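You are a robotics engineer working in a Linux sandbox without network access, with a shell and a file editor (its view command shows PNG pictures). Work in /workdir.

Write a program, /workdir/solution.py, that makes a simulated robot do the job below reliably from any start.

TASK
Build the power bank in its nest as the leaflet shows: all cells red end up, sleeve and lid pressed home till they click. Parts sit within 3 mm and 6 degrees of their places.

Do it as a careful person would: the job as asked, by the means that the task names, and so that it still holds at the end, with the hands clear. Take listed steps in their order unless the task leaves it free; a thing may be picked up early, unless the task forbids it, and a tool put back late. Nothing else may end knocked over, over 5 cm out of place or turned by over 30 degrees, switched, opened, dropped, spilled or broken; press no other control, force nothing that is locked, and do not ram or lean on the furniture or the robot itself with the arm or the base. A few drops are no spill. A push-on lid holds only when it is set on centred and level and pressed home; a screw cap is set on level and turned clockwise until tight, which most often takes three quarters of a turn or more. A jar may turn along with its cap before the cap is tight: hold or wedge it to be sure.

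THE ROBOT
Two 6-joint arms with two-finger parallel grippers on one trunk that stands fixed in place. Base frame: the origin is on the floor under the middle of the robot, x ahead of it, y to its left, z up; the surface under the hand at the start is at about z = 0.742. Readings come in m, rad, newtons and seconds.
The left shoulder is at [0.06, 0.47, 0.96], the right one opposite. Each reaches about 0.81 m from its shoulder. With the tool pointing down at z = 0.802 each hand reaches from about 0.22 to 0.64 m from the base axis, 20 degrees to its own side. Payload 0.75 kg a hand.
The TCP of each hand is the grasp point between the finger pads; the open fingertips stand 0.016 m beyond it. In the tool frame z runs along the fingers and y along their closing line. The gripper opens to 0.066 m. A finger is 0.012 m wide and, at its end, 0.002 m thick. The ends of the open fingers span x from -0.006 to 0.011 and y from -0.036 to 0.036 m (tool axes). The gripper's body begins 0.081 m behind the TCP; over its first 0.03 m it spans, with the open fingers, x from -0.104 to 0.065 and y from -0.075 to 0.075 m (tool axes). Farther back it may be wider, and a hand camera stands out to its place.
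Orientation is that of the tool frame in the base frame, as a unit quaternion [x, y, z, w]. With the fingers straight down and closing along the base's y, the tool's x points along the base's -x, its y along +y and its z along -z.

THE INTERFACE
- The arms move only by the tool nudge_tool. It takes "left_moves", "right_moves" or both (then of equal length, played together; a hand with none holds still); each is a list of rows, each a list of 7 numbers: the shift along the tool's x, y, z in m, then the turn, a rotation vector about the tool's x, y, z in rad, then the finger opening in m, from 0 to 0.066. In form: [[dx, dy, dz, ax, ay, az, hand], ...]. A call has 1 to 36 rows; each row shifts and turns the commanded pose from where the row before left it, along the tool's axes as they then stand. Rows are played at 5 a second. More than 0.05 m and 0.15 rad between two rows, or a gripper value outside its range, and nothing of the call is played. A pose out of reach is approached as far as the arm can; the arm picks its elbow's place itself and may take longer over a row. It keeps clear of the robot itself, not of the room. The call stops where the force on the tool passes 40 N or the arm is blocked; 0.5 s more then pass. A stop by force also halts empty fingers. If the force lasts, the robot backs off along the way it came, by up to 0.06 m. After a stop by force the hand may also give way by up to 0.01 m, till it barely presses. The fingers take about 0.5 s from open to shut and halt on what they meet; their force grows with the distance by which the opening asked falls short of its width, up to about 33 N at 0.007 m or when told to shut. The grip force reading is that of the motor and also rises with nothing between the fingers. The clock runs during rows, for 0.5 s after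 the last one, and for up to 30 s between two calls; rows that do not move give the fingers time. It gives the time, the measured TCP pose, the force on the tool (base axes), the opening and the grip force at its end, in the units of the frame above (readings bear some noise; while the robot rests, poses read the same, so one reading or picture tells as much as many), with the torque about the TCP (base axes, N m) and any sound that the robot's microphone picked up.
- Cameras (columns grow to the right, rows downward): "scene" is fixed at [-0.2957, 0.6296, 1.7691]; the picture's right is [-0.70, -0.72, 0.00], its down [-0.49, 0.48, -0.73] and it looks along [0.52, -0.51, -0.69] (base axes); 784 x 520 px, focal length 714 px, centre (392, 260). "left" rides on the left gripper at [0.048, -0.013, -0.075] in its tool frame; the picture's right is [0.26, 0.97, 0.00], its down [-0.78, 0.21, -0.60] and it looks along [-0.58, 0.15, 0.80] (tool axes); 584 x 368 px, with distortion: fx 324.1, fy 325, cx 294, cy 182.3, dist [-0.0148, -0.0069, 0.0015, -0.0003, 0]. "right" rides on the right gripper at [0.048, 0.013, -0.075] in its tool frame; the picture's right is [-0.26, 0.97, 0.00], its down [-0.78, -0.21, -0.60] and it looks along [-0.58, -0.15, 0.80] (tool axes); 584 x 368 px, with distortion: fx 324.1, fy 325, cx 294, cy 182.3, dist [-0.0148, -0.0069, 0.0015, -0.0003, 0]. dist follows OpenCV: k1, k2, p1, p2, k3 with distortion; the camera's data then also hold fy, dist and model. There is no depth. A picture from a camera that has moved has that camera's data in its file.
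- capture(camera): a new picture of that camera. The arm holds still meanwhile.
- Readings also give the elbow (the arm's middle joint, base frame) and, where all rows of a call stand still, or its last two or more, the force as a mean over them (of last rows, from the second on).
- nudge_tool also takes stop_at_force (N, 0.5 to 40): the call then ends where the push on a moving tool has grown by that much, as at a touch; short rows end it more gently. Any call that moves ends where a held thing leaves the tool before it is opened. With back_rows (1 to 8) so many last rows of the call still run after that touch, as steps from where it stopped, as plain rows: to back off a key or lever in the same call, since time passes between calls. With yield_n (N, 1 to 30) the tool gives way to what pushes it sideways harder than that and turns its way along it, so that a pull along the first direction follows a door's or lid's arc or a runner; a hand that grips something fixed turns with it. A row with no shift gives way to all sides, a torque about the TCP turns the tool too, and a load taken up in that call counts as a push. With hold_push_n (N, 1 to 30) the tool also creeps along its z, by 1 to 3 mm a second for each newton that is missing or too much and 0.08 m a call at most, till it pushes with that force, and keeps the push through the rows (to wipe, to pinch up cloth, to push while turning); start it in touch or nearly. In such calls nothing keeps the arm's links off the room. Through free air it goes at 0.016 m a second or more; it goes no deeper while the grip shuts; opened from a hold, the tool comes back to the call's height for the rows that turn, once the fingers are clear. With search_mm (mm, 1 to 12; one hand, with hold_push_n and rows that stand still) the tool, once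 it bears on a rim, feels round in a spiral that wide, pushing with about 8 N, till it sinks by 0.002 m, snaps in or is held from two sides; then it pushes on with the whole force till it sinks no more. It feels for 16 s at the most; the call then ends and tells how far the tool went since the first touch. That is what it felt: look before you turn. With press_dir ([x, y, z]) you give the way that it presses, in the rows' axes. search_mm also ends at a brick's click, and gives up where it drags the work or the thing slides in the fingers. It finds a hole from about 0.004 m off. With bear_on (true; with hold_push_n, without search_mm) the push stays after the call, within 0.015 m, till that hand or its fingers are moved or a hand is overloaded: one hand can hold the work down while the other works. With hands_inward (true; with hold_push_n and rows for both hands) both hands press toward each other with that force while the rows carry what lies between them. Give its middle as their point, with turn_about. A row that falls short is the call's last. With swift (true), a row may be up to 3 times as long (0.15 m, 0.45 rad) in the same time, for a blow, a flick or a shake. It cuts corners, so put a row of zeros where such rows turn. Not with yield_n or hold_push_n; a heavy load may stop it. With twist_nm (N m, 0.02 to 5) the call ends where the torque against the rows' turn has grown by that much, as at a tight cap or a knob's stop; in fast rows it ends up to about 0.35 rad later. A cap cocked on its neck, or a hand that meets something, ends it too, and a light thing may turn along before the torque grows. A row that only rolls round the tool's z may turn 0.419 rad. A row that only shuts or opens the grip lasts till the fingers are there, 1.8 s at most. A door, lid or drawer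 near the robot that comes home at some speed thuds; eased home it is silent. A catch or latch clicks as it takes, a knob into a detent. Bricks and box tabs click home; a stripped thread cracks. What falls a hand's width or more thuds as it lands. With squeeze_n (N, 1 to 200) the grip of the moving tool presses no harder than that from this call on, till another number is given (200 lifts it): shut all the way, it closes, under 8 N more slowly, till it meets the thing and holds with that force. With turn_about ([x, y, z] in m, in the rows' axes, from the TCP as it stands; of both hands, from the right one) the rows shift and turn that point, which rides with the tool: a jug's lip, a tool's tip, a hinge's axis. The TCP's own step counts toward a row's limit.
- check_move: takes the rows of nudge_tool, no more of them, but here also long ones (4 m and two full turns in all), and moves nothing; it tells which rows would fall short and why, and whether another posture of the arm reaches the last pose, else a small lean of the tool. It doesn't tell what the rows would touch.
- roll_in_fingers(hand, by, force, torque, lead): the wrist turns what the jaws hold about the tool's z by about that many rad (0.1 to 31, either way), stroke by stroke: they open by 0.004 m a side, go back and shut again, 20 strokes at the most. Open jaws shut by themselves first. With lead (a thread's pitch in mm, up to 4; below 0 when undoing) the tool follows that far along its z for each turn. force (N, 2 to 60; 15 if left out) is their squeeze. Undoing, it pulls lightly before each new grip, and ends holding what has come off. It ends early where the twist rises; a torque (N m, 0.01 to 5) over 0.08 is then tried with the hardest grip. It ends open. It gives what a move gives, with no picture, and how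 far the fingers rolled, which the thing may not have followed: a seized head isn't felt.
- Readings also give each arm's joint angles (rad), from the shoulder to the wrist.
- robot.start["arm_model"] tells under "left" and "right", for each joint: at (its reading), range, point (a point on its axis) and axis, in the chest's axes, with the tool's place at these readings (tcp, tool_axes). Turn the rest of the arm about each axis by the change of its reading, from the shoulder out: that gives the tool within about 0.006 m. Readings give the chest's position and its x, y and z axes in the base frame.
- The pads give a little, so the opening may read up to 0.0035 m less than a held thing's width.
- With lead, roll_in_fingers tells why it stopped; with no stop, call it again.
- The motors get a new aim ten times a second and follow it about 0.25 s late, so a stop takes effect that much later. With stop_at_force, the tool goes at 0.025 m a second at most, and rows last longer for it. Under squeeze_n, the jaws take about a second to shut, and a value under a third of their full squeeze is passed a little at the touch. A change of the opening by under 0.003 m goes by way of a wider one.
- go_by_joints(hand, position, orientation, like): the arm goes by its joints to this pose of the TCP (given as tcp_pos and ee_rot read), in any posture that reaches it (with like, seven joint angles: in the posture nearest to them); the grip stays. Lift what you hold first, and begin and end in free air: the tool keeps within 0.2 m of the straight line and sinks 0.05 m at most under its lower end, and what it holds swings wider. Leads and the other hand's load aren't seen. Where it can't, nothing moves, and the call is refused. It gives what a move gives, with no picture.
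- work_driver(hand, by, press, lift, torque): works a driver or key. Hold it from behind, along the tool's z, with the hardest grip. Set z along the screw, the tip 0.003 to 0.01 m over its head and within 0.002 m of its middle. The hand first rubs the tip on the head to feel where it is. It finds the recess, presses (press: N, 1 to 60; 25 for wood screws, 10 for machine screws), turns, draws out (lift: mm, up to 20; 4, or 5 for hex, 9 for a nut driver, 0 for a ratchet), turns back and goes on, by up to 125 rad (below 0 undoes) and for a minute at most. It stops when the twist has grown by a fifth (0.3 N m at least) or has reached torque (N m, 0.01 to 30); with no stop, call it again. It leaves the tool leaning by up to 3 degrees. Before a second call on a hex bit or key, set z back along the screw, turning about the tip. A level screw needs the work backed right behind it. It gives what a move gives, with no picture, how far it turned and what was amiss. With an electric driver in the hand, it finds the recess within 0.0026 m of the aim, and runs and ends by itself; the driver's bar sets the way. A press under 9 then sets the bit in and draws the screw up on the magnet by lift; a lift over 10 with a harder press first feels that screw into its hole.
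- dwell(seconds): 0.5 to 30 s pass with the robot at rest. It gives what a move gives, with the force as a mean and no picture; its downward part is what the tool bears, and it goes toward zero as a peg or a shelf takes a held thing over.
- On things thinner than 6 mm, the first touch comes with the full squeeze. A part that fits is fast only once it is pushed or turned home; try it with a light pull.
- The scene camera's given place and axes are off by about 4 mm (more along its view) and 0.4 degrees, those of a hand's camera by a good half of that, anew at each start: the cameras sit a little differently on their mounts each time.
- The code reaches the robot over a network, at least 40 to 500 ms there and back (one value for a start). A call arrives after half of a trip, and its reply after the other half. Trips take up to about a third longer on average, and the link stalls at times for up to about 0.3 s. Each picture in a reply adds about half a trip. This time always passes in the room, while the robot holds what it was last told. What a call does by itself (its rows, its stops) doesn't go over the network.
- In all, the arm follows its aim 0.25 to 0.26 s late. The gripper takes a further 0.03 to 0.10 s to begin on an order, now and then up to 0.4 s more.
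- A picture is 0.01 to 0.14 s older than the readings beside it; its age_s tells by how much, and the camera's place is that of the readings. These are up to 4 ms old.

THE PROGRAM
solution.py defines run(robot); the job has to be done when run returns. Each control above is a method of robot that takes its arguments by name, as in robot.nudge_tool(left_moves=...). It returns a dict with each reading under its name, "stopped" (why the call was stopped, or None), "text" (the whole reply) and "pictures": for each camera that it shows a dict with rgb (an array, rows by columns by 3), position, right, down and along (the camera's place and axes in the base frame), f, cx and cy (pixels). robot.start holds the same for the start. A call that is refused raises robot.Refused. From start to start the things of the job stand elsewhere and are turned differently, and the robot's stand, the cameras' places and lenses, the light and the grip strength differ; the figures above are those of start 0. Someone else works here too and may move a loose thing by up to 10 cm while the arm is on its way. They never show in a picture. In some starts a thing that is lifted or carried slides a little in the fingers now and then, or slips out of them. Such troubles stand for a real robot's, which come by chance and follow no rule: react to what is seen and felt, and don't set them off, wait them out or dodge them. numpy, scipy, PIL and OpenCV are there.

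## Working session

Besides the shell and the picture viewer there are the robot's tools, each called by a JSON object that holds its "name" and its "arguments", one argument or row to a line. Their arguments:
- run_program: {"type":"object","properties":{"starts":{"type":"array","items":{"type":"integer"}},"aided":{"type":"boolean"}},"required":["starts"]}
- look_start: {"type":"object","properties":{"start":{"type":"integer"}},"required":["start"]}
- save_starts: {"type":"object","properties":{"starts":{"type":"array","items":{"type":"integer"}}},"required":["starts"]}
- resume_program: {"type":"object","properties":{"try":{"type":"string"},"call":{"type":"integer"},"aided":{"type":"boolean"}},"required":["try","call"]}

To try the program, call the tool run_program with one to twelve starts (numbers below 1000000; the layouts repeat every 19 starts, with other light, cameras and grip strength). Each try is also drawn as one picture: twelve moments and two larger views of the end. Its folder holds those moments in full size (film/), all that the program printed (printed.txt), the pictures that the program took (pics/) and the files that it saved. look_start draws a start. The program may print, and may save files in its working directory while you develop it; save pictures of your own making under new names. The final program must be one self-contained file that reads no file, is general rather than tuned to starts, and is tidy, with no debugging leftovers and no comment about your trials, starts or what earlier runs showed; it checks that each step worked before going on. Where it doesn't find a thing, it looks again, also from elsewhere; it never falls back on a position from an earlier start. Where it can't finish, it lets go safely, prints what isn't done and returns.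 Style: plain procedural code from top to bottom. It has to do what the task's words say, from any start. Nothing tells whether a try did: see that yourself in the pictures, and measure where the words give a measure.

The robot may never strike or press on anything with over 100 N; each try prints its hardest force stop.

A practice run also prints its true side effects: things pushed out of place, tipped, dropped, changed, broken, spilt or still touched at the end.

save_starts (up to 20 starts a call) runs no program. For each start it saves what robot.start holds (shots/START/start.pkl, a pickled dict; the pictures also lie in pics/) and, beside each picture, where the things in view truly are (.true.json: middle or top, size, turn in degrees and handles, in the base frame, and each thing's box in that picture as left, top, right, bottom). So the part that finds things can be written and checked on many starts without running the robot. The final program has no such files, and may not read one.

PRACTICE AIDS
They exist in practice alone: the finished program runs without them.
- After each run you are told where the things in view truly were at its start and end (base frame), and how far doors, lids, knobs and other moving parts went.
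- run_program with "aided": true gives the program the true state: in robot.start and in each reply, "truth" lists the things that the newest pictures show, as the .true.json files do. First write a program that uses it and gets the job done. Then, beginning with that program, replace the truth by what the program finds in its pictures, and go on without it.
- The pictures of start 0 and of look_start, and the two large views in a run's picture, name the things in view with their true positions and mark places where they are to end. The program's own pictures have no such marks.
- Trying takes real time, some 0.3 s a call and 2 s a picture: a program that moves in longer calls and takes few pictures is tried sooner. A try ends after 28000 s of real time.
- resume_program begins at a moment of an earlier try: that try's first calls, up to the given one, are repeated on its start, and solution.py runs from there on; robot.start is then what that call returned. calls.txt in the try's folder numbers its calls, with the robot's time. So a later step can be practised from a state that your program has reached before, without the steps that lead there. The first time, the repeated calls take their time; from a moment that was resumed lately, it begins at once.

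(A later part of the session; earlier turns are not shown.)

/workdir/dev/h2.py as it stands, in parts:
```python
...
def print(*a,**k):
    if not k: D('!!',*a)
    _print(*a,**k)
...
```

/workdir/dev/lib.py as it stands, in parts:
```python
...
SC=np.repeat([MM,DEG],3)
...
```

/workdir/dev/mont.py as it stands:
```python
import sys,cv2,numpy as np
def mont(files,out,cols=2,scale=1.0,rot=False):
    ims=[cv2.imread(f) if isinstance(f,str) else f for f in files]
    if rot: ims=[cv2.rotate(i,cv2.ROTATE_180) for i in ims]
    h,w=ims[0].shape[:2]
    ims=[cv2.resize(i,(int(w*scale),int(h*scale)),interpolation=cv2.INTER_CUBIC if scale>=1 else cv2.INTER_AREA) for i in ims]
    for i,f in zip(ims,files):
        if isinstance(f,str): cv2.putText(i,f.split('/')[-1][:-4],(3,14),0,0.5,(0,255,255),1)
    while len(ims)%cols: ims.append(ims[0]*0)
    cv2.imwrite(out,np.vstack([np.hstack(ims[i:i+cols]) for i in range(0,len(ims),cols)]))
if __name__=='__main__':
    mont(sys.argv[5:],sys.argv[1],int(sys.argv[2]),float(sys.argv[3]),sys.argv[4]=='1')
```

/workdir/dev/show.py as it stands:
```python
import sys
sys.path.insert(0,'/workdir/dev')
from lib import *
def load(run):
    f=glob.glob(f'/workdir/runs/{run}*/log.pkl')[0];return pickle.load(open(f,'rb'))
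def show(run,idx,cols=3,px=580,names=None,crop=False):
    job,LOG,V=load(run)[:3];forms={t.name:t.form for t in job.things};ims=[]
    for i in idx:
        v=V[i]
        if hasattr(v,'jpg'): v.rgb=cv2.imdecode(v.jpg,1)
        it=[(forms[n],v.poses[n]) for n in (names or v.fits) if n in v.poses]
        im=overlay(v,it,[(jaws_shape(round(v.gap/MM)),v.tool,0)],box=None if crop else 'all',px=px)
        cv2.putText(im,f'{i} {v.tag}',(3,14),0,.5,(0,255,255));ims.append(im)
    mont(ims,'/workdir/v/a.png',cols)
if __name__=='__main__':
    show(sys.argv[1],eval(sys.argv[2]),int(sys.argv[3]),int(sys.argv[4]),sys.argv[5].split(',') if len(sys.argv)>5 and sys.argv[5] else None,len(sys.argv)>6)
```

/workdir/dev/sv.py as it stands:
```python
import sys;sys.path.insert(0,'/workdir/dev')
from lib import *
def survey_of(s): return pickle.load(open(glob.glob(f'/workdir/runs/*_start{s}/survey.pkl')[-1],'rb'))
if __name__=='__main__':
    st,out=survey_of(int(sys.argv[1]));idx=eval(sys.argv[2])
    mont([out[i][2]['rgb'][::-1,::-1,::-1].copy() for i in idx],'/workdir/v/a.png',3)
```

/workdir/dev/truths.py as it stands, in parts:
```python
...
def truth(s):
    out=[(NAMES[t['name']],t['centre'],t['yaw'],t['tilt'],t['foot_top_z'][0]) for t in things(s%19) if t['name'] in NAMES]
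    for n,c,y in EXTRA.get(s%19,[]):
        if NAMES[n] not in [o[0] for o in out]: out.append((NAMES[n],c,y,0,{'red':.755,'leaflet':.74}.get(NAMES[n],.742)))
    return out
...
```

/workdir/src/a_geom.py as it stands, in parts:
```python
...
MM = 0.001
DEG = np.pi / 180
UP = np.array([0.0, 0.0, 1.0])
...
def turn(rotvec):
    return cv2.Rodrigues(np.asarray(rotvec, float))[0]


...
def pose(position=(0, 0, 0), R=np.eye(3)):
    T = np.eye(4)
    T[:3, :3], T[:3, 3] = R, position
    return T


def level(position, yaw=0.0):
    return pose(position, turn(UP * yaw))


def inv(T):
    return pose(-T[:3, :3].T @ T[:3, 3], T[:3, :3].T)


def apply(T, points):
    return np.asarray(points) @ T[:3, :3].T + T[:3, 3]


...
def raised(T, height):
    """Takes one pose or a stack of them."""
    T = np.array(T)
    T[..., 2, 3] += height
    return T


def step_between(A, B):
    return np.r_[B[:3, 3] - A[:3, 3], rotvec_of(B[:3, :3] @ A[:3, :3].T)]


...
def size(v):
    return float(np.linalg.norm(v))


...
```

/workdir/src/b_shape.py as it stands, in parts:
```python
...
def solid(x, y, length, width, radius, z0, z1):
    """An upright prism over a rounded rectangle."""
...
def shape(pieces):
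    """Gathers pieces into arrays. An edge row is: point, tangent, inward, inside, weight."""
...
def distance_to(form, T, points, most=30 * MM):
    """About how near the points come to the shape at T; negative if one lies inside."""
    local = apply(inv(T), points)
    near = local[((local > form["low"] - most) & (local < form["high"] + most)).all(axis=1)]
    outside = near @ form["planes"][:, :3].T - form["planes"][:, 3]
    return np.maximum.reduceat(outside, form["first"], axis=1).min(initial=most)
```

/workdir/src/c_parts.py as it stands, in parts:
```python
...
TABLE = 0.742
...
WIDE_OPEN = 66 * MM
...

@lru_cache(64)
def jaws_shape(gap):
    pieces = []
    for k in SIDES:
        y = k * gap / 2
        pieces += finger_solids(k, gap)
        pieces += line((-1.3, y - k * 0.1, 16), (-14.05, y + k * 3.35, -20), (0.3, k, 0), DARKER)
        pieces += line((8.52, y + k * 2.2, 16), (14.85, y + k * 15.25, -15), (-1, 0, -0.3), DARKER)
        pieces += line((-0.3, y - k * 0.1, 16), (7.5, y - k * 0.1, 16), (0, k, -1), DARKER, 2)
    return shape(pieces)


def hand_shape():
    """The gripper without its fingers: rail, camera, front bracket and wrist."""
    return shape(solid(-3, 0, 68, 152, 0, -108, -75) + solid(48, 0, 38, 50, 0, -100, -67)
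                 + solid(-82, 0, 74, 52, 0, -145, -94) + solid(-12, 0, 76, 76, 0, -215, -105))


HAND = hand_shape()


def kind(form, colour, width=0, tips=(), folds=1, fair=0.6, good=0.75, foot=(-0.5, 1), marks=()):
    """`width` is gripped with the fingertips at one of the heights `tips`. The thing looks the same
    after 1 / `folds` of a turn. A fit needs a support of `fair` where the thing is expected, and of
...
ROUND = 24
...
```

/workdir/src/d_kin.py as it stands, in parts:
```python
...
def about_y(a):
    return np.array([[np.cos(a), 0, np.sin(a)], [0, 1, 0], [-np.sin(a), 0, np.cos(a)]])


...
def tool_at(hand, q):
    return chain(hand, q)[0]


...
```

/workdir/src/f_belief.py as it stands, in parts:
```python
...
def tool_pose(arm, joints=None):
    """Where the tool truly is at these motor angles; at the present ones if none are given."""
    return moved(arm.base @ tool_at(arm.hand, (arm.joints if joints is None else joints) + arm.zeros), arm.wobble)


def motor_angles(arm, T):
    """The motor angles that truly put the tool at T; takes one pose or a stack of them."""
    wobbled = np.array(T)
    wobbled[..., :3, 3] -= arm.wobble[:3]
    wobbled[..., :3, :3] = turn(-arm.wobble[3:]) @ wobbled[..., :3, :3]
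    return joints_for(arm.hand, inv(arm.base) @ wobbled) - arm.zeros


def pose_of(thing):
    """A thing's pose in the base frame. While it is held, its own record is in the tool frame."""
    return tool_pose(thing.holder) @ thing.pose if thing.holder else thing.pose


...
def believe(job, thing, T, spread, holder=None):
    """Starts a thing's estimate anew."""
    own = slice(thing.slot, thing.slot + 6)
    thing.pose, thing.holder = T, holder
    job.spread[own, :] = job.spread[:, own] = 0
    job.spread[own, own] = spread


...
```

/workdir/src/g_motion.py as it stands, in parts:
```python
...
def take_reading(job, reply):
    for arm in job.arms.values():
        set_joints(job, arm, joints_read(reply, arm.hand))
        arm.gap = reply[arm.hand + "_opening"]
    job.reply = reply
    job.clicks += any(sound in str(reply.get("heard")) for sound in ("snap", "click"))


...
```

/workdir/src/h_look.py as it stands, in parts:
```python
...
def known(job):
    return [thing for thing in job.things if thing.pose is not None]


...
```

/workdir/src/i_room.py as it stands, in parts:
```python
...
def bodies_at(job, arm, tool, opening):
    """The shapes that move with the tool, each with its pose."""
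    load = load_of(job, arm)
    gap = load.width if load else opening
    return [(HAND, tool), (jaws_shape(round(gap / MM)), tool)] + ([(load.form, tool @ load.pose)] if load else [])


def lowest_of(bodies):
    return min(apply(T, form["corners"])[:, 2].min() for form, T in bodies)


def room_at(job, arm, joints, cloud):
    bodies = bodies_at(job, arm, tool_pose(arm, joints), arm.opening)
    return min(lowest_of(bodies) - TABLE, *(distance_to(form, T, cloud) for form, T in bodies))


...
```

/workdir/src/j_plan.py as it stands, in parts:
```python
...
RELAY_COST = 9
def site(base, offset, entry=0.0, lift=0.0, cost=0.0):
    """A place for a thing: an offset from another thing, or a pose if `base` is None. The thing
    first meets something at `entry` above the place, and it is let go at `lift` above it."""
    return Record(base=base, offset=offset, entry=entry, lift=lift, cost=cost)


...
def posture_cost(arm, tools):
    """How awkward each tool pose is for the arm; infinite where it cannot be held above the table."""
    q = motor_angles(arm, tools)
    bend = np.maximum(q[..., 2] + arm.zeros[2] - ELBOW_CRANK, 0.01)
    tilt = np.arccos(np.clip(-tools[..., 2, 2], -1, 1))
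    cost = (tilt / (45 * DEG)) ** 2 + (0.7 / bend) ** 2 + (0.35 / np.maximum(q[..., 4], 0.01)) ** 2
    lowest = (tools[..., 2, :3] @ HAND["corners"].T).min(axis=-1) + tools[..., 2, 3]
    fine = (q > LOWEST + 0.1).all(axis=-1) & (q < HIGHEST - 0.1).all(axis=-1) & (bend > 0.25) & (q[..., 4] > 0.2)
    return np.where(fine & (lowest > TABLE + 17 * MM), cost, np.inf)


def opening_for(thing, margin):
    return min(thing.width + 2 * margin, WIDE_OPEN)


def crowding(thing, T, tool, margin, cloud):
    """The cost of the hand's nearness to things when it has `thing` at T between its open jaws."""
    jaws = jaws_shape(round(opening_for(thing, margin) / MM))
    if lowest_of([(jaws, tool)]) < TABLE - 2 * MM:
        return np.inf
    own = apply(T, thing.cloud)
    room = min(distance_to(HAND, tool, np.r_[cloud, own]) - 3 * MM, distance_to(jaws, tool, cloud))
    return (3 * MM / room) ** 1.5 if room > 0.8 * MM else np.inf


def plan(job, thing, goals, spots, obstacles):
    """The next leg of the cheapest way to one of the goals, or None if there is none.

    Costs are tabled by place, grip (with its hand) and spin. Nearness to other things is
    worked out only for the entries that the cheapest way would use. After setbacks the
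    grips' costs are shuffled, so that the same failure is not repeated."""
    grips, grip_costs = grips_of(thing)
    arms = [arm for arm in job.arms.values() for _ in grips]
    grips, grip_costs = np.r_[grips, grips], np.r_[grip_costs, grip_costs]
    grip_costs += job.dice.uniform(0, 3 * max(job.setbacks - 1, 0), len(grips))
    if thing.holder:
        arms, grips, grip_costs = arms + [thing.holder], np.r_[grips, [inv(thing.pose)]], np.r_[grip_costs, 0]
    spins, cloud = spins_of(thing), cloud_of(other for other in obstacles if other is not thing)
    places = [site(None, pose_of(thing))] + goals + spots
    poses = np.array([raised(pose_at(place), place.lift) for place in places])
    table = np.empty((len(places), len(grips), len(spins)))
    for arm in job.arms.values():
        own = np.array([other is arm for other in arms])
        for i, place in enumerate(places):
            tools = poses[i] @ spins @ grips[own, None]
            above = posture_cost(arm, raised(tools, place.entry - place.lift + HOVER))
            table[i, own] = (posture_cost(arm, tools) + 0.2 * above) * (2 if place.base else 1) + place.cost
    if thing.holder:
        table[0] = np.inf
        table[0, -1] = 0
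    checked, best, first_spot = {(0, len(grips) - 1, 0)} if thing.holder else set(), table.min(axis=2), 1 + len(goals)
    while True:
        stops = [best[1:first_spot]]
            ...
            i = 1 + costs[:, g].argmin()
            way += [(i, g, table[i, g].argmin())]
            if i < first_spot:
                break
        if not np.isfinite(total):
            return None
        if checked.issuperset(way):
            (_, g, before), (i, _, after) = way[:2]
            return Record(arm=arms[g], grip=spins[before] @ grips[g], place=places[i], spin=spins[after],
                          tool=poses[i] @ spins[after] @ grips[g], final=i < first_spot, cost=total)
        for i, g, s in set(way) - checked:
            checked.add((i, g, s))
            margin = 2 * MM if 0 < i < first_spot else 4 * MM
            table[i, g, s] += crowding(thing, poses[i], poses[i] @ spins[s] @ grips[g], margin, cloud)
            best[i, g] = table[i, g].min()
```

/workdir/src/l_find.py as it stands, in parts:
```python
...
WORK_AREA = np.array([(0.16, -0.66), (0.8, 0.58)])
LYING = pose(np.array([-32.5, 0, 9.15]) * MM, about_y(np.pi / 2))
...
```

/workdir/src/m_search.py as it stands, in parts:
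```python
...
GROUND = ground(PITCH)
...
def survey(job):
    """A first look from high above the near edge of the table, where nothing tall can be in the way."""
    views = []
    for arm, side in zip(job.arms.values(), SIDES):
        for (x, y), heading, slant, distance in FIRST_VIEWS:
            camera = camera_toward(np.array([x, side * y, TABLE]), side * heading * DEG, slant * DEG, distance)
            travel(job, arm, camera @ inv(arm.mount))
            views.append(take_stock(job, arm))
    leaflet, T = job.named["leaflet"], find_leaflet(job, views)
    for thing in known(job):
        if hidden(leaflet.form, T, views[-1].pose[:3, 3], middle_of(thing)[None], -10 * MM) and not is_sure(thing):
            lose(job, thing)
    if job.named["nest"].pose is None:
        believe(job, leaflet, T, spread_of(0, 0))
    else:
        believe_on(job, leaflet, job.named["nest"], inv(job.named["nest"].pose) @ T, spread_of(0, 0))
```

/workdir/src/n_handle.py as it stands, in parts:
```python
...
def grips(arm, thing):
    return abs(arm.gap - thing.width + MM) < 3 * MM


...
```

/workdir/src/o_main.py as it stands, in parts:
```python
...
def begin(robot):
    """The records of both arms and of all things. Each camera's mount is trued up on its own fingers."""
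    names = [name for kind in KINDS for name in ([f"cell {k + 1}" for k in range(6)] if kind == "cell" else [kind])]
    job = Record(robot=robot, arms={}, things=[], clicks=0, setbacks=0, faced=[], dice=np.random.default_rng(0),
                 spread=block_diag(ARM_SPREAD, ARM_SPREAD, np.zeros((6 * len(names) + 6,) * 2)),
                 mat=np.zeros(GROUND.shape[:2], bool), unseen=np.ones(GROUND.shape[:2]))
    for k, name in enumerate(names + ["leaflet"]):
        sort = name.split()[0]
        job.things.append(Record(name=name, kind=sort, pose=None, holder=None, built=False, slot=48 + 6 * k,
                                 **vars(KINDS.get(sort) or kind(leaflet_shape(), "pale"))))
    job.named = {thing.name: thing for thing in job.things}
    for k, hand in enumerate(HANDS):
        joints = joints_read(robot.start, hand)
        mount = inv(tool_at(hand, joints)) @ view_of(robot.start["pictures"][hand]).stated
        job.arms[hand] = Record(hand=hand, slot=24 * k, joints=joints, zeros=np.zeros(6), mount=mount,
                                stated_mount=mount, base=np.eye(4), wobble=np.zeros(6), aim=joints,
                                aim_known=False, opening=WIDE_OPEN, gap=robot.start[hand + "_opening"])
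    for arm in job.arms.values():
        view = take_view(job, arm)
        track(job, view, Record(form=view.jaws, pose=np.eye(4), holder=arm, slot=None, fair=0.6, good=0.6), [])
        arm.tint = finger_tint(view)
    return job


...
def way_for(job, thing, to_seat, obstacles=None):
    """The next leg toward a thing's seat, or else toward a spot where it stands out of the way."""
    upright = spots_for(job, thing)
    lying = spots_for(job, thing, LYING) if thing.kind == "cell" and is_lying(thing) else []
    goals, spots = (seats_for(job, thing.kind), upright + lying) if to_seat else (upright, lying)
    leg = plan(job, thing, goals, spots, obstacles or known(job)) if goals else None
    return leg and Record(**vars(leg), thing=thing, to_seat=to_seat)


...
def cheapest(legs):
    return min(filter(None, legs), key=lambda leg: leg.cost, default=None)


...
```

```bash
cd /workdir && python -c "
import sys;sys.path.insert(0,'dev')
from truths import truth
for s in range(19):
    t=truth(s)
    print(s,'near:',[(n,c[0],c[1],y) for n,c,y,tl,f in t if c[0]<0.30], 'far:',[(n,c[0],c[1]) for n,c,y,tl,f in t if n=='leaflet'], 'maxx',max((c[0],n) for n,c,*_ in t if n!='leaflet'),'y',min(c[1] for n,c,*_ in t),max(c[1] for n,c,*_ in t))
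"; cat dev/an15.py | head -40; ls runs/023_start1 | head -30; tail -60 runs/023_start1/dbg.txt | cut -c1-220
```

```text
0 near: [('cap', 0.288, -0.068, 90.0), ('cell', 0.299, 0.186, -163.0), ('sleeve', 0.298, -0.441, -167.0), ('lid', 0.239, 0.064, -74.0)] far: [('leaflet', 0.57, -0.005)] maxx (0.483, 'cell') y -0.441 0.305
1 near: [('cap', 0.261, 0.011, 180.0), ('cell', 0.264, 0.267, -21.0), ('cell', 0.275, 0.073, 78.0), ('cell', 0.272, -0.057, -4.0), ('lid', 0.278, -0.115, 175.0)] far: [('leaflet', 0.572, -0.155)] maxx (0.484, 'cell') y -0.45 0.334
2 near: [] far: [('leaflet', 0.629, -0.062)] maxx (0.561, 'cell') y -0.42 0.407
3 near: [] far: [('leaflet', 0.668, -0.026)] maxx (0.611, 'cell') y -0.425 0.392
4 near: [('cell', 0.282, 0.234, 79.0), ('cell', 0.283, 0.153, 177.0)] far: [('leaflet', 0.624, 0)] maxx (0.605, 'cell') y -0.413 0.341
5 near: [('cage', 0.245, 0.004, -58.0), ('cell', 0.296, 0.282, 153.0), ('button', 0.298, -0.162, 20.0), ('lid', 0.259, -0.426, 12.0)] far: [('leaflet', 0.574, -0.05)] maxx (0.57, 'sleeve') y -0.441 0.282
6 near: [('cell', 0.297, 0.27, -86.0)] far: [('leaflet', 0.632, 0.0)] maxx (0.633, 'cell') y -0.416 0.306
7 near: [] far: [('leaflet', 0.624, 0.042)] maxx (0.554, 'cell') y -0.374 0.414
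8 near: [] far: [('leaflet', 0.627, -0.005)] maxx (0.608, 'cell') y -0.352 0.377
9 near: [] far: [('leaflet', 0.671, -0.055)] maxx (0.58, 'cell') y -0.448 0.375
10 near: [] far: [('leaflet', 0.681, -0.091)] maxx (0.523, 'cell') y -0.59 0.326
11 near: [] far: [] maxx (0.596, 'cage') y -0.448 0.383
12 near: [] far: [] maxx (0.575, 'cell') y -0.398 0.343
13 near: [] far: [] maxx (0.654, 'cell') y -0.453 0.352
14 near: [] far: [('leaflet', 0.622, -0.008)] maxx (0.56, 'cell') y -0.372 0.376
15 near: [] far: [('leaflet', 0.669, -0.035)] maxx (0.545, 'cell') y -0.42 0.363
16 near: [('cell', 0.297, 0.229, -150.0), ('cell', 0.293, -0.122, 69.0), ('button', 0.289, 0.058, 102.0)] far: [] maxx (0.657, 'cell') y -0.366 0.334
17 near: [] far: [('leaflet', 0.676, -0.119)] maxx (0.645, 'cell') y -0.547 0.299
18 near: [] far: [] maxx (0.681, 'cell') y -0.379 0.365
import sys;sys.path.insert(0,'/workdir/dev')
from show import *
for run in sys.argv[1:]:
  job,LOG,V=load(run);rows=[]
  for (h,a,q,m,p),(h2,a2,q2,m2,p2) in itertools.pairwise(LOG):
    if h==h2 and size(q2-q)<.06 and size(a2-a)<.08 and p2<.002 and -m2[2]>.003: rows.append((h,q2-q,a2-q2,a2-a,wrist_reach(job.arms[h],q2)))
  for h in HANDS:
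    R=[r for r in rows if r[0]==h];dq,lead,da=(np.array([r[k] for r in R])*1e3 for k in (1,2,3))
    for j in range(5):
        s=''
        for name,m in (('fwd',dq[:,j]>1),('back',dq[:,j]<-1),('stuck',np.abs(dq[:,j])<.15)):
            if m.sum()>2: s+=f' {name}({m.sum()}) {np.percentile(lead[m,j],[5,25,50,75,95]).round(1)}'
        print(run[-3:],h[0],j,s)
job,LOG,V=load(sys.argv[1])
k=[i for i,l in enumerate(LOG) if abs(l[3][2]+.0353)<.0002 and l[4]<-.007][0]
for (h,a,q,m,p),(h2,a2,q2,m2,p2) in itertools.pairwise(LOG[k-8:k+12]): print(h[0],'miss',(m*1e3).round(1),'da',((a2-a)*1e3).round(1),'dq',((q2-q)*1e3).round(1),'lead',((a2-q2)*1e3).round(1))
calls.txt
ck_0040.pkl
ck_0049.pkl
ck_0060.pkl
ck_0070.pkl
ck_0080.pkl
ck_0093.pkl
ck_0107.pkl
ck_0119.pkl
ck_0129.pkl
ck_0155.pkl
ck_0165.pkl
ck_0176.pkl
ck_0188.pkl
ck_0206.pkl
ck_0247.pkl
ck_0257.pkl
ck_0267.pkl
ck_0283.pkl
ck_0297.pkl
ck_0309.pkl
ck_0319.pkl
ck_0329.pkl
ck_0340.pkl
ck_0350.pkl
ck_0366.pkl
ck_0367.pkl
dbg.txt
film
film.png
[309] !! Setback: the fingers do not get round the cap.
[310]   face 254.4 11.5 747.9 cap right
[311]   look97r: nest 0.80/0.5/0.0 stand 0.98/0.9/0.0 lid 0.90/0.8/0.2 cap 0.60/1.0/1.6 cell 2 0.79/0.9/1.0 cell 3 0.83/1.0/1.3 cell 4 0.74/0.8/2.0 cell 5 0.86/0.9/0.4 cell 6 0.81/0.9/0.0
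[311]   way cap  seat  right cost 5.4 final True tilt 28 camup True tip -8.0 0.0 4.8 lift 0 to 395.2 -98.4 748.2 t 0.2
[311] == cap at 255.3 12.2 747.0 yaw -1 tilt 3 right final True t 626
[313]   look98r: lid 0.64/0.2/0.1 cap 0.75/1.0/0.5 cell 2? 0.66/0.1/0.0 cell 3 0.89/0.9/0.2 cell 4 0.89/0.2/0.7 cell 5 0.86/0.5/0.2
[316]   look99r: cap 0.71/1.0/0.2 cell 3 0.86/0.8/0.2 cell 5 0.76/0.4/0.1
[316]        -1.8 3.3 -46.1 p 17.4
[317]        -0.7 3.1 -46.1 p 16.4
[318]        -0.7 3.6 -46.2 p 15.5
[319] !! Setback: the fingers do not get round the cap.
[320]   face 255.5 11.9 747.6 cap right
[321]   look100r: stand? 1.00/0.1/0.0 cap 0.77/1.0/0.9 cell 2 0.86/0.3/0.4 cell 3 0.83/0.9/0.5 cell 4 0.92/1.0/1.5 cell 5 0.96/0.7/0.4
[321]   way cap  seat  right cost 4.6 final True tilt 24 camup False tip 0.0 0.0 4.5 lift 0 to 395.1 -98.4 748.2 t 0.1
[321] == cap at 254.9 11.7 747.3 yaw 0 tilt 2 right final True t 641
[323]   look101r: nest 0.89/0.5/0.0 stand 0.98/0.3/0.0 lid 0.84/0.6/0.3 cap 0.61/0.3/4.7 cell 3 0.92/0.4/0.2 cell 5 0.81/0.7/0.3
[326]   look102r: nest 0.87/0.6/0.2 stand 0.96/0.3/0.3 lid 0.80/0.4/0.2 cap 0.69/0.5/1.2 cell 3 0.75/0.2/0.2 cell 5 0.82/0.3/0.2
[326]        -1.8 3.4 -41.1 p 14.6
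[327]        -2.6 3.8 -42.0 p 14.5
[328]        -2.5 4.3 -42.1 p 13.5
[329] !! Setback: the fingers do not get round the cap.
[330]   face 249.2 11.6 747.9 cap right
[331]   look103r: nest 0.90/0.5/0.1 stand 0.99/0.6/0.1 lid 0.90/0.8/0.1 cap 0.61/1.0/6.2 cell 3 0.86/0.5/0.3 cell 4 0.91/0.5/0.6 cell 5 0.90/0.8/0.2 cell 6 0.83/1.0/0.0 button 0.70/0.4/1.5
[331]   way cap  seat  right cost 4.6 final True tilt 28 camup True tip 0.0 0.0 4.8 lift 0 to 395.1 -98.3 748.2 t 0.1
[331] == cap at 255.5 11.5 747.8 yaw -0 tilt 3 right final True t 658
[333]   look104r: lid 0.80/0.2/0.1 cap 0.75/1.0/0.4 cell 3 0.88/0.7/0.2 cell 4 0.87/0.2/0.4 cell 5 0.87/0.7/0.2
[336]   look105r: cap 0.71/1.0/0.2 cell 3 0.89/0.7/0.1 cell 5 0.83/0.4/0.1
[336]        -2.5 3.3 -45.2 p 17.4
[337]        -1.4 3.4 -44.3 p 15.5
[338]        -1.4 3.4 -44.3 p 14.5
[339]        -1.4 3.4 -44.2 p 13.4
[340] !! Setback: the fingers do not get round the cap.
[341]   face 255.3 11.7 747.8 cap right
[342]   look106r: stand? 1.00/0.1/0.0 cage 0.72/0.2/0.0 cap 0.74/1.0/1.0 cell 2 0.89/0.2/2.2 cell 3 0.75/1.0/0.8 cell 4 0.86/1.0/1.4 cell 5 0.88/0.6/0.1
[342]   way cap  seat  right cost 5.7 final True tilt 12 camup False tip -16.0 0.0 3.5 lift 0 to 395.2 -98.2 748.2 t 0.2
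[342] == cap at 254.9 11.3 748.6 yaw 0 tilt 1 right final True t 676
[344]   look107r: nest 0.87/0.6/0.0 stand 0.99/0.3/0.0 lid 0.86/0.7/0.2 cap 0.73/0.6/1.6 cell 3 0.93/0.4/0.5 cell 5 0.81/0.4/0.3
[347]   look108r: nest 0.81/0.7/0.0 stand 0.99/0.3/0.0 lid 0.70/0.3/0.0 cap 0.74/0.8/0.4 cell 3? 0.77/0.1/0.0 cell 5? 0.72/0.1/0.0
[347]        -1.0 3.1 -43.9 p 16.8
[348]        -2.1 2.9 -43.6 p 15.5
[349]        -2.6 1.1 -44.3 p 15.3
[350] !! Setback: the fingers do not get round the cap.
[351]   face 255.8 11.6 747.8 cap right
[352]   look109r: nest 0.79/0.9/0.0 stand 0.99/0.3/0.0 lid 0.71/0.8/0.2 sleeve? 1.00/0.1/0.0 cap? 0.38/1.0/0.0 cell 2 0.87/0.2/1.8 cell 3 0.89/0.6/1.3 cell 5 0.73/1.0/0.2 button? 0.00/1.0/0.0
[352]   LOSE cap at 255.8 11.6 747.8 yaw 0 tilt 0
[354]   face 200.0 50.0 747.0 None left
[355]   look110l: nest 0.80/0.8/0.1 stand 1.00/0.3/0.0 lid 0.96/0.9/0.3 green 0.88/1.0/0.1 blue 0.61/1.0/0.1 red 0.76/0.7/0.1 sleeve 0.65/0.5/0.2 cell 2 0.86/1.0/0.2 cell 3 0.84/1.0/0.4 cell 4 0.82/1.0/1.0 cell 5 0.90/1.
[355]   FOUND cap at 255.8 11.0 747.4 yaw -0 tilt 1
[356]   face 255.8 11.0 747.4 cap left
[357]   look111l: lid 0.93/0.8/0.1 cap 0.56/1.0/0.9 cell 3 0.63/0.5/0.2 cell 5 0.82/0.8/0.7 button 0.62/1.0/0.3
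[357]   way cap  seat  right cost 6.4 final True tilt 40 camup False tip -8.0 0.0 5.6 lift 0 to 395.2 -98.5 748.2 t 0.2
[357] == cap at 255.8 11.5 748.0 yaw -0 tilt 2 right final True t 710
[360]   look112r: nest 0.91/0.6/0.1 stand 0.99/0.3/0.1 lid 0.91/0.5/0.1 cap 0.51/0.2/0.8 cell 3 0.87/0.6/0.1 cell 4 0.95/0.2/0.2 cell 5 0.84/0.8/0.1
[363]   look113r: nest 0.90/0.5/0.0 stand 0.96/0.2/0.1 lid 0.89/0.5/0.1 cap 0.67/0.5/1.5 cell 3 0.95/0.2/0.3 cell 4? 0.81/0.1/0.1 cell 5 0.78/0.4/0.2
[363]        -1.6 2.1 -48.7 p 23.7
[364]        -1.5 1.6 -49.4 p 23.3
[365]        -1.5 1.4 -49.3 p 22.3
[366] !! Setback: the fingers do not get round the cap.
[367] !! Not done: cap, green, cage, cell, cell, cell, cell, cell, cell, blue, red, button, sleeve, lid.
[367] !! cap cap cap cap cap cap cap cap cap cap cap cap cap cap cap cap cap cap cap cap cap cap cap | calls 367 views 114 cpu 96
```

View /workdir/start0/pics/000_scene.png

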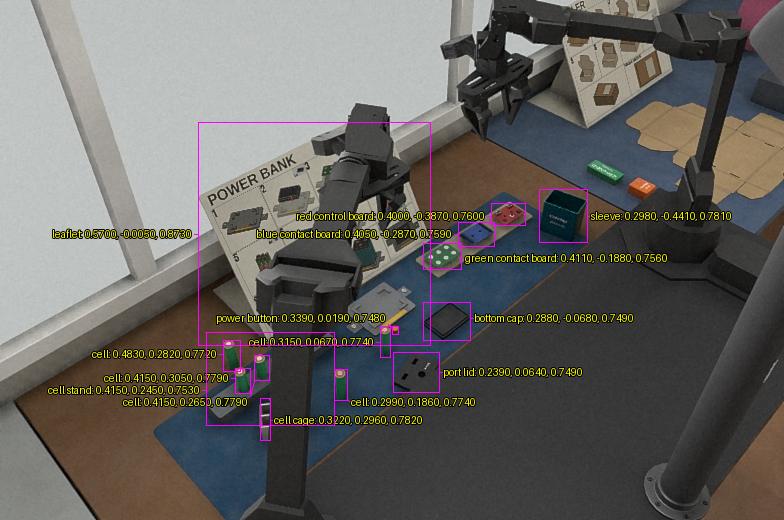

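```bash
cd /workdir && python - <<'E'
import re
def sub(f,a,b,n=1):
    s=open(f).read();assert s.count(a)>=1,(f,a);open(f,'w').write(s.replace(a,b) if n==0 else s.replace(a,b,n))
sub('src/c_parts.py','''HAND = hand_shape()
''','''HAND = hand_shape()
DECK = shape(solid(0, 0, 370, 1300, 0, 800, 838) + solid(0, 470, 350, 150, 0, 820, 915)
             + solid(0, -470, 350, 150, 0, 820, 915))
''')
sub('src/i_room.py','''def room_at(job, arm, joints, cloud):
    bodies = bodies_at(job, arm, tool_pose(arm, joints), arm.opening)
    return min(lowest_of(bodies) - TABLE, *(distance_to(form, T, cloud) for form, T in bodies))
''','''@lru_cache(64)
def hand_outline(gap):
    """Points along the edges of the hand and its fingers."""
    edges = [corners[[a, b]] for corners in HAND["solids"] + jaws_shape(gap)["solids"]
             for face in ConvexHull(corners).simplices for a, b in itertools.combinations(face, 2)]
    points = np.vstack([np.linspace(a, b, int(size(b - a) / (8 * MM)) + 2) for a, b in edges])
    return points[np.unique(np.floor(points / (5 * MM)), axis=0, return_index=True)[1]]


def room_in_cell(arm, joints, opening):
    """The hand's room to the wall behind the leaflet and to the robot's own deck. The controller
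    keeps off the deck by its readings, with a margin, so the pose as it is read counts as well."""
    points = hand_outline(round(opening / MM))
    true, read = apply(tool_pose(arm, joints), points), apply(tool_at(arm.hand, joints), points)
    return min(arm.fence - true[:, 0].max(), distance_to(DECK, np.eye(4), true) + 4 * MM,
               distance_to(DECK, np.eye(4), read) - 2 * MM)


def room_at(job, arm, joints, cloud):
    bodies = bodies_at(job, arm, tool_pose(arm, joints), arm.opening)
    return min(lowest_of(bodies) - TABLE, room_in_cell(arm, joints, arm.opening),
               *(distance_to(form, T, cloud) for form, T in bodies))
''')
E
sed -i 's/room_in_cell/room_to_fixtures/g' src/i_room.py
cat dev/dt4.py | head -50; ls runs/022_start20 runs/022_start19 2>/dev/null| head; grep -n "stand\|FOUND\|LOSE\|face" runs/023_start0/dbg.txt | cut -c1-160 | head -60
```

```text
import sys;sys.path.insert(0,'/workdir/dev')
from sv import *
from truths import truth
SURV=[20,21,22,23,24,26,27,29,32,33,34,36]
import lib
for s in eval(sys.argv[1]):
    tr=truth(s);st,out=survey_data=pickle.load(open(glob.glob(f'/workdir/runs/*_start{s}/survey.pkl')[-1],'rb'));t0=time.time()
    job=begin(Record(start=st,capture=lambda camera:st));order=iter((1,2,3,4,5,0,8,9,10,11,12,7))
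    def travel(job,arm,T):
        h,r,p=out[next(order)];take_reading(job,r);job.robot=Record(capture=lambda camera:{'pictures':{h:p}})
    lib.travel=travel
    lib.survey(job)
    L=[];E=[];D=[]
    for th in job.things:
        if th.pose is None: L.append('NO-'+th.name);continue
        m=middle_of(th);c=[(size(m-t[1]),t) for t in tr if t[0]==th.kind]
        if not c: continue
        d,t=min(c,key=lambda x:x[0]);dy=0 if th.folds==ROUND else wrap((t[2]*DEG-yaw_of(th.pose))*th.folds)/th.folds/DEG
        D.append((th,m-t[1],dy,t))
    med=np.median([d for _,d,_,_ in D],axis=0)
    for th,d,dy,t in D:
        d=d-med
        if size(d)>.007 or abs(dy)>3 or th.kind=='leaflet' or not is_sure(th) or (t[3]>20)!=(tilt_of(th.pose)>.5): L.append(f'{th.name}{np.round(d*1e3).astype(int)} y{dy:.0f}'+(f' n{len(th.sightings)}' if th.kind!='leaflet' else ''))
    print(s,'%.0fs'%(time.time()-t0),med*1e3,*L,sep=' | ')
    cv2.imwrite(f'/workdir/v/m{s}.png',cv2.resize(np.dstack([job.mat*255,np.minimum(job.unseen,1)*0,np.minimum(job.unseen,1)*255]).astype('u1')[::-1,::-1],None,fx=3,fy=3,interpolation=0))
runs/022_start20:
calls.txt
film
film.png
pics
printed.txt
solution.py
survey.pkl
2:[7]   FOUND nest at 402.5 13.3 746.9 yaw -87 tilt 0
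3:[7]   FOUND cell 4 at 314.4 77.0 777.1 yaw 24 tilt 0
4:[7]   FOUND cell 5 at 406.6 322.5 776.8 yaw 3 tilt 0
5:[7]   FOUND cell 6 at 474.2 300.6 771.7 yaw 17 tilt 0
6:[7]   FOUND button at 341.4 28.9 746.9 yaw 8 tilt 0
8:[9]   FOUND lid at 247.7 75.3 748.8 yaw -71 tilt 0
9:[9]   FOUND green at 431.6 -172.0 754.4 yaw 89 tilt 1
10:[9]   FOUND cell 3 at 301.7 199.5 776.9 yaw 10 tilt 1
12:[11]   FOUND cage at 326.0 312.2 781.6 yaw 57 tilt 0
14:[13]   FOUND cell 2 at 417.9 283.7 780.9 yaw 3 tilt 0
18:[20]   FOUND blue at 412.7 -281.9 759.7 yaw 88 tilt 0
21:[24]   FOUND red at 395.1 -387.7 759.6 yaw -93 tilt 0
22:[24]   FOUND sleeve at 292.3 -441.4 781.5 yaw -167 tilt 0
26:[32]   face 318.3 298.1 781.6 cage left
28:[33]   FOUND cap at 284.1 -64.7 749.6 yaw 89 tilt 0
29:[35]   face 395.0 -387.9 759.6 red right
31:[37]   face 291.7 -441.7 781.0 sleeve right
33:[39]   face 220.0 -660.0 747.0 None right
35:[41]   face 170.0 -250.0 747.0 None right
37:[44]   face 180.0 440.0 747.0 None left
39:[47]   face 630.0 -660.0 747.0 None right
41:[49]   face 170.0 -480.0 747.0 None right
43:[52]   face 180.0 260.0 747.0 None left
```

```bash
cd /workdir && cat > dev/ed.py <<'E'
def sub(f,a,b,n=1):
    f='/workdir/src/'+f if not f.startswith(('/','dev')) else f
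    s=open(f).read();assert s.count(a)>=1,(f,a);open(f,'w').write(s.replace(a,b) if n==0 else s.replace(a,b,n))
E
python - <<'E'
import sys;sys.path.insert(0,'dev')
from ed import sub
sub('j_plan.py','''    lowest = (tools[..., 2, :3] @ HAND["corners"].T).min(axis=-1) + tools[..., 2, 3]
''','''    lowest = (tools[..., 2, :3] @ HAND["corners"].T).min(axis=-1) + tools[..., 2, 3]
''')
sub('j_plan.py','''def crowding(thing, T, tool, margin, cloud):
    """The cost of the hand's nearness to things when it has `thing` at T between its open jaws."""
    jaws = jaws_shape(round(opening_for(thing, margin) / MM))
    if lowest_of([(jaws, tool)]) < TABLE - 2 * MM:
        return np.inf
    own = apply(T, thing.cloud)
    room = min(distance_to(HAND, tool, np.r_[cloud, own]) - 3 * MM, distance_to(jaws, tool, cloud))
    return (3 * MM / room) ** 1.5 if room > 0.8 * MM else np.inf


def plan(job, thing, goals, spots, obstacles):
''','''def crowding(arm, thing, T, tool, margin, cloud):
    """The cost of the hand's nearness to things when it has `thing` at T between its open jaws."""
    opening = opening_for(thing, margin)
    jaws = jaws_shape(round(opening / MM))
    room = room_to_fixtures(arm, motor_angles(arm, tool), opening)
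    if room < 0.8 * MM or lowest_of([(jaws, tool)]) < TABLE - 2 * MM:
        return np.inf
    room = min(room, room_to_fixtures(arm, motor_angles(arm, raised(tool, 20 * MM)), WIDE_OPEN),
               distance_to(HAND, tool, np.r_[cloud, apply(T, thing.cloud)]) - 3 * MM, distance_to(jaws, tool, cloud))
    return (3 * MM / room) ** 1.5 if room > 0.8 * MM else np.inf


def plan(job, thing, goals, spots, obstacles, roll):
''')
sub('j_plan.py','''    grips' costs are shuffled, so that the same failure is not repeated."""
''','''    grips' costs are shuffled, so that the same failure is not repeated. With `roll` the
    first grip leans sideways by that much, away from the robot."""
''')
sub('j_plan.py','''    places = [site(None, pose_of(thing))] + goals + spots
''','''    pivot = pose(UP * thing.tips[0])
    lean = pivot @ pose(R=turn((-roll * np.sign(pose_of(thing)[0, 1]), 0, 0))) @ inv(pivot)
    places = [site(None, pose_of(thing) @ lean)] + goals + spots
''')
sub('j_plan.py','''grip=spins[before] @ grips[g], place=places[i], spin=spins[after],
                          tool=poses[i] @ spins[after] @ grips[g], final=i < first_spot, cost=total)''','''grip=lean @ spins[before] @ grips[g], place=places[i], spin=spins[after],
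                          tool=poses[i] @ spins[after] @ grips[g], final=i < first_spot,
                          cost=total + RELAY_COST * roll / (4 * DEG))''')
sub('j_plan.py','crowding(thing, poses[i],','crowding(arms[g], thing, poses[i],')
sub('o_main.py','''    leg = plan(job, thing, goals, spots, obstacles or known(job)) if goals else None
    return leg and Record(**vars(leg), thing=thing, to_seat=to_seat)
''','''    rolls = (0,) if thing.holder or thing.folds == ROUND else (0, 4 * DEG, 8 * DEG)
    best = None
    for roll in rolls if goals else ():
        if not best or best.cost > RELAY_COST * (1 + roll / (4 * DEG)):
            best = cheapest([best, plan(job, thing, goals, spots, obstacles or known(job), roll)])
    return best and Record(**vars(best), thing=thing, to_seat=to_seat)
''')
sub('o_main.py','aim_known=False, opening=WIDE_OPEN, gap=robot.start[hand + "_opening"])','aim_known=False, opening=WIDE_OPEN, gap=robot.start[hand + "_opening"],\n                                fence=WORK_AREA[1, 0])')
sub('m_search.py','''    if job.named["nest"].pose is None:
        believe(job, leaflet''','''    for arm in job.arms.values():
        arm.fence = T[0, 3] + 75 * MM
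    if job.named["nest"].pose is None:
        believe(job, leaflet''')
E
cat > dev/dt6.py <<'E'
import sys;sys.path.insert(0,'/workdir/dev')
from sv import *
import lib
for s in eval(sys.argv[1]):
    st,out=pickle.load(open(glob.glob(f'/workdir/runs/*_start{s}/survey.pkl')[-1],'rb'));t0=time.time()
    job=begin(Record(start=st,capture=lambda camera:st));order=iter((1,2,3,4,5,0,8,9,10,11,12,7))
    def travel(job,arm,T):
        h,r,p=out[next(order)];take_reading(job,r);job.robot=Record(capture=lambda camera:{'pictures':{h:p}})
    lib.travel=travel
    lib.survey(job);job.robot=None;job.reply=None
    pickle.dump(job,open(f'/workdir/dev/job_{s}.pkl','wb'));print(s,time.time()-t0,[t.name for t in job.things if t.pose is None],flush=True)
E
(OMP_NUM_THREADS=1 python dev/dt6.py "[20,21,22,23,24,26]" & OMP_NUM_THREADS=1 python dev/dt6.py "[27,29,32,33,34,36]"; wait)
```

```text
20 16.17081904411316 ['sleeve', 'button']
27 17.406336545944214 ['cap']
21 16.978947401046753 []
29 19.178775310516357 ['button']
22 15.799906253814697 []
32 14.283482074737549 []
23 15.067358016967773 ['button']
33 18.177456617355347 []
24 16.561152696609497 []
34 15.910575151443481 []
26 15.295987844467163 []
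36 11.899307012557983 []
```

```bash
cd /workdir && cat > dev/mc.py <<'E'
import sys,copy;sys.path.insert(0,'/workdir/dev')
from lib import *
from truths import truth
import lib
JOBS=[pickle.load(open(f,'rb')) for f in sorted(glob.glob('/workdir/dev/job_*.pkl'))]
NEST={0:(.40,0),1:(.40,-.1),2:(.45,-.05),3:(.5,-.05),15:(.5,-.05),5:(.4,-.05),9:(.5,0),10:(.5,-.1),17:(.5,-.1),13:(.55,-.1),18:(.55,0)}
def synth(s,k):
    job=copy.deepcopy(JOBS[k]);n=0;nx,ny=NEST.get(s,(.45,0))
    for t in job.things: t.pose=None;t.built=False
    job.named['nest'].pose=level((nx,ny,TABLE+.0064),-np.pi/2);job.named['leaflet'].pose=level((nx+.175,ny,TABLE),-np.pi/2)
    for name,c,yaw,tilt,foot in truth(s):
        if name=='rest': continue
        if name=='cell': n+=1;name=f'cell {n}'
        t=job.named[name];t.pose=level((c[0],c[1],foot),yaw*DEG)
        if tilt>20: t.pose=level((c[0],c[1],foot),yaw*DEG)@LYING
    for a in job.arms.values(): a.fence=job.named['leaflet'].pose[0,3]+.075
    job.mat=(np.abs(GROUND[...,0]-nx+.06)<.12)&(np.abs(GROUND[...,1]-ny)<.42)
    return job
if __name__=='__main__':
  d=[]
  for j in JOBS:
    for a in j.arms.values():
        T=pose((.26,0,.76),about_y(np.pi));q=motor_angles(a,T);d.append(step_between(T,tool_at(a.hand,q))/SC)
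  print(np.mean(d,0),np.std(d,0))
  for s,name in eval(sys.argv[1]):
    o=[];t0=time.time()
    for k in range(len(JOBS)):
        job=synth(s,k);t=job.named[name]
        fixed=[x for x in known(job) if not x.width]
        leg=way_for(job,t,False,fixed)
        o.append(leg and f'{leg.arm.hand[0]}{leg.cost:.0f}/{abs(leg.grip[2,1])/DEG:.0f}')
    print(s,name,t.pose[:2,3],*o,'%.1fs'%((time.time()-t0)/len(JOBS)),flush=True)
E
OMP_NUM_THREADS=1 python dev/mc.py "[(0,'lid'),(0,'cap'),(0,'sleeve'),(1,'cap'),(1,'lid'),(5,'cage'),(5,'lid'),(1,'cell 3'),(10,'lid')]"
```

```text
[-0.34  0.9  -0.89  0.51  0.39 -0.16] [3.26 7.2  2.08 1.64 2.2  3.38]
0 lid [0.24 0.06] r14/4 r23/8 None r7/0 r25/8 r25/8 r7/0 r18/4 r13/4 r7/0 r13/4 r7/0 0.7s
0 cap [ 0.29 -0.07] r1/0 r1/0 r1/0 r1/0 r1/0 r1/0 r1/0 r1/0 r1/0 r1/0 r1/0 r1/0 0.3s
0 sleeve [ 0.3  -0.44] r1/0 r1/0 r1/0 r1/0 r1/0 r1/0 r1/0 r1/0 r1/0 r1/0 r1/0 r1/0 0.2s
1 cap [0.26 0.01] r2/0 r2/0 r2/0 r2/0 r2/0 r2/0 r2/0 r2/0 r2/0 r2/0 r2/0 r2/0 0.2s
1 lid [ 0.28 -0.12] r1/0 r1/0 r1/0 r1/0 r1/0 r1/0 r1/0 r1/0 r1/0 r1/0 r1/0 r1/0 0.1s
5 cage [0.24 0.  ] r3/0 r3/0 r4/0 r2/0 r3/0 r3/0 r2/0 r3/0 r3/0 r2/0 r3/0 r3/0 0.3s
5 lid [ 0.26 -0.43] r2/0 r2/0 r2/0 r2/0 r2/0 r2/0 r2/0 r2/0 r2/0 r2/0 r2/0 r2/0 0.1s
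1 cell 3 [0.32 0.16] l1/0 l1/0 l1/0 l1/0 l1/0 l1/0 l1/0 l1/0 l1/0 l1/0 l1/0 l1/0 0.5s
10 lid [ 0.45 -0.59] r2/0 r2/0 r2/0 r2/0 r2/0 r2/0 r2/0 r2/0 r2/0 r2/0 r2/0 r2/0 0.1s
```

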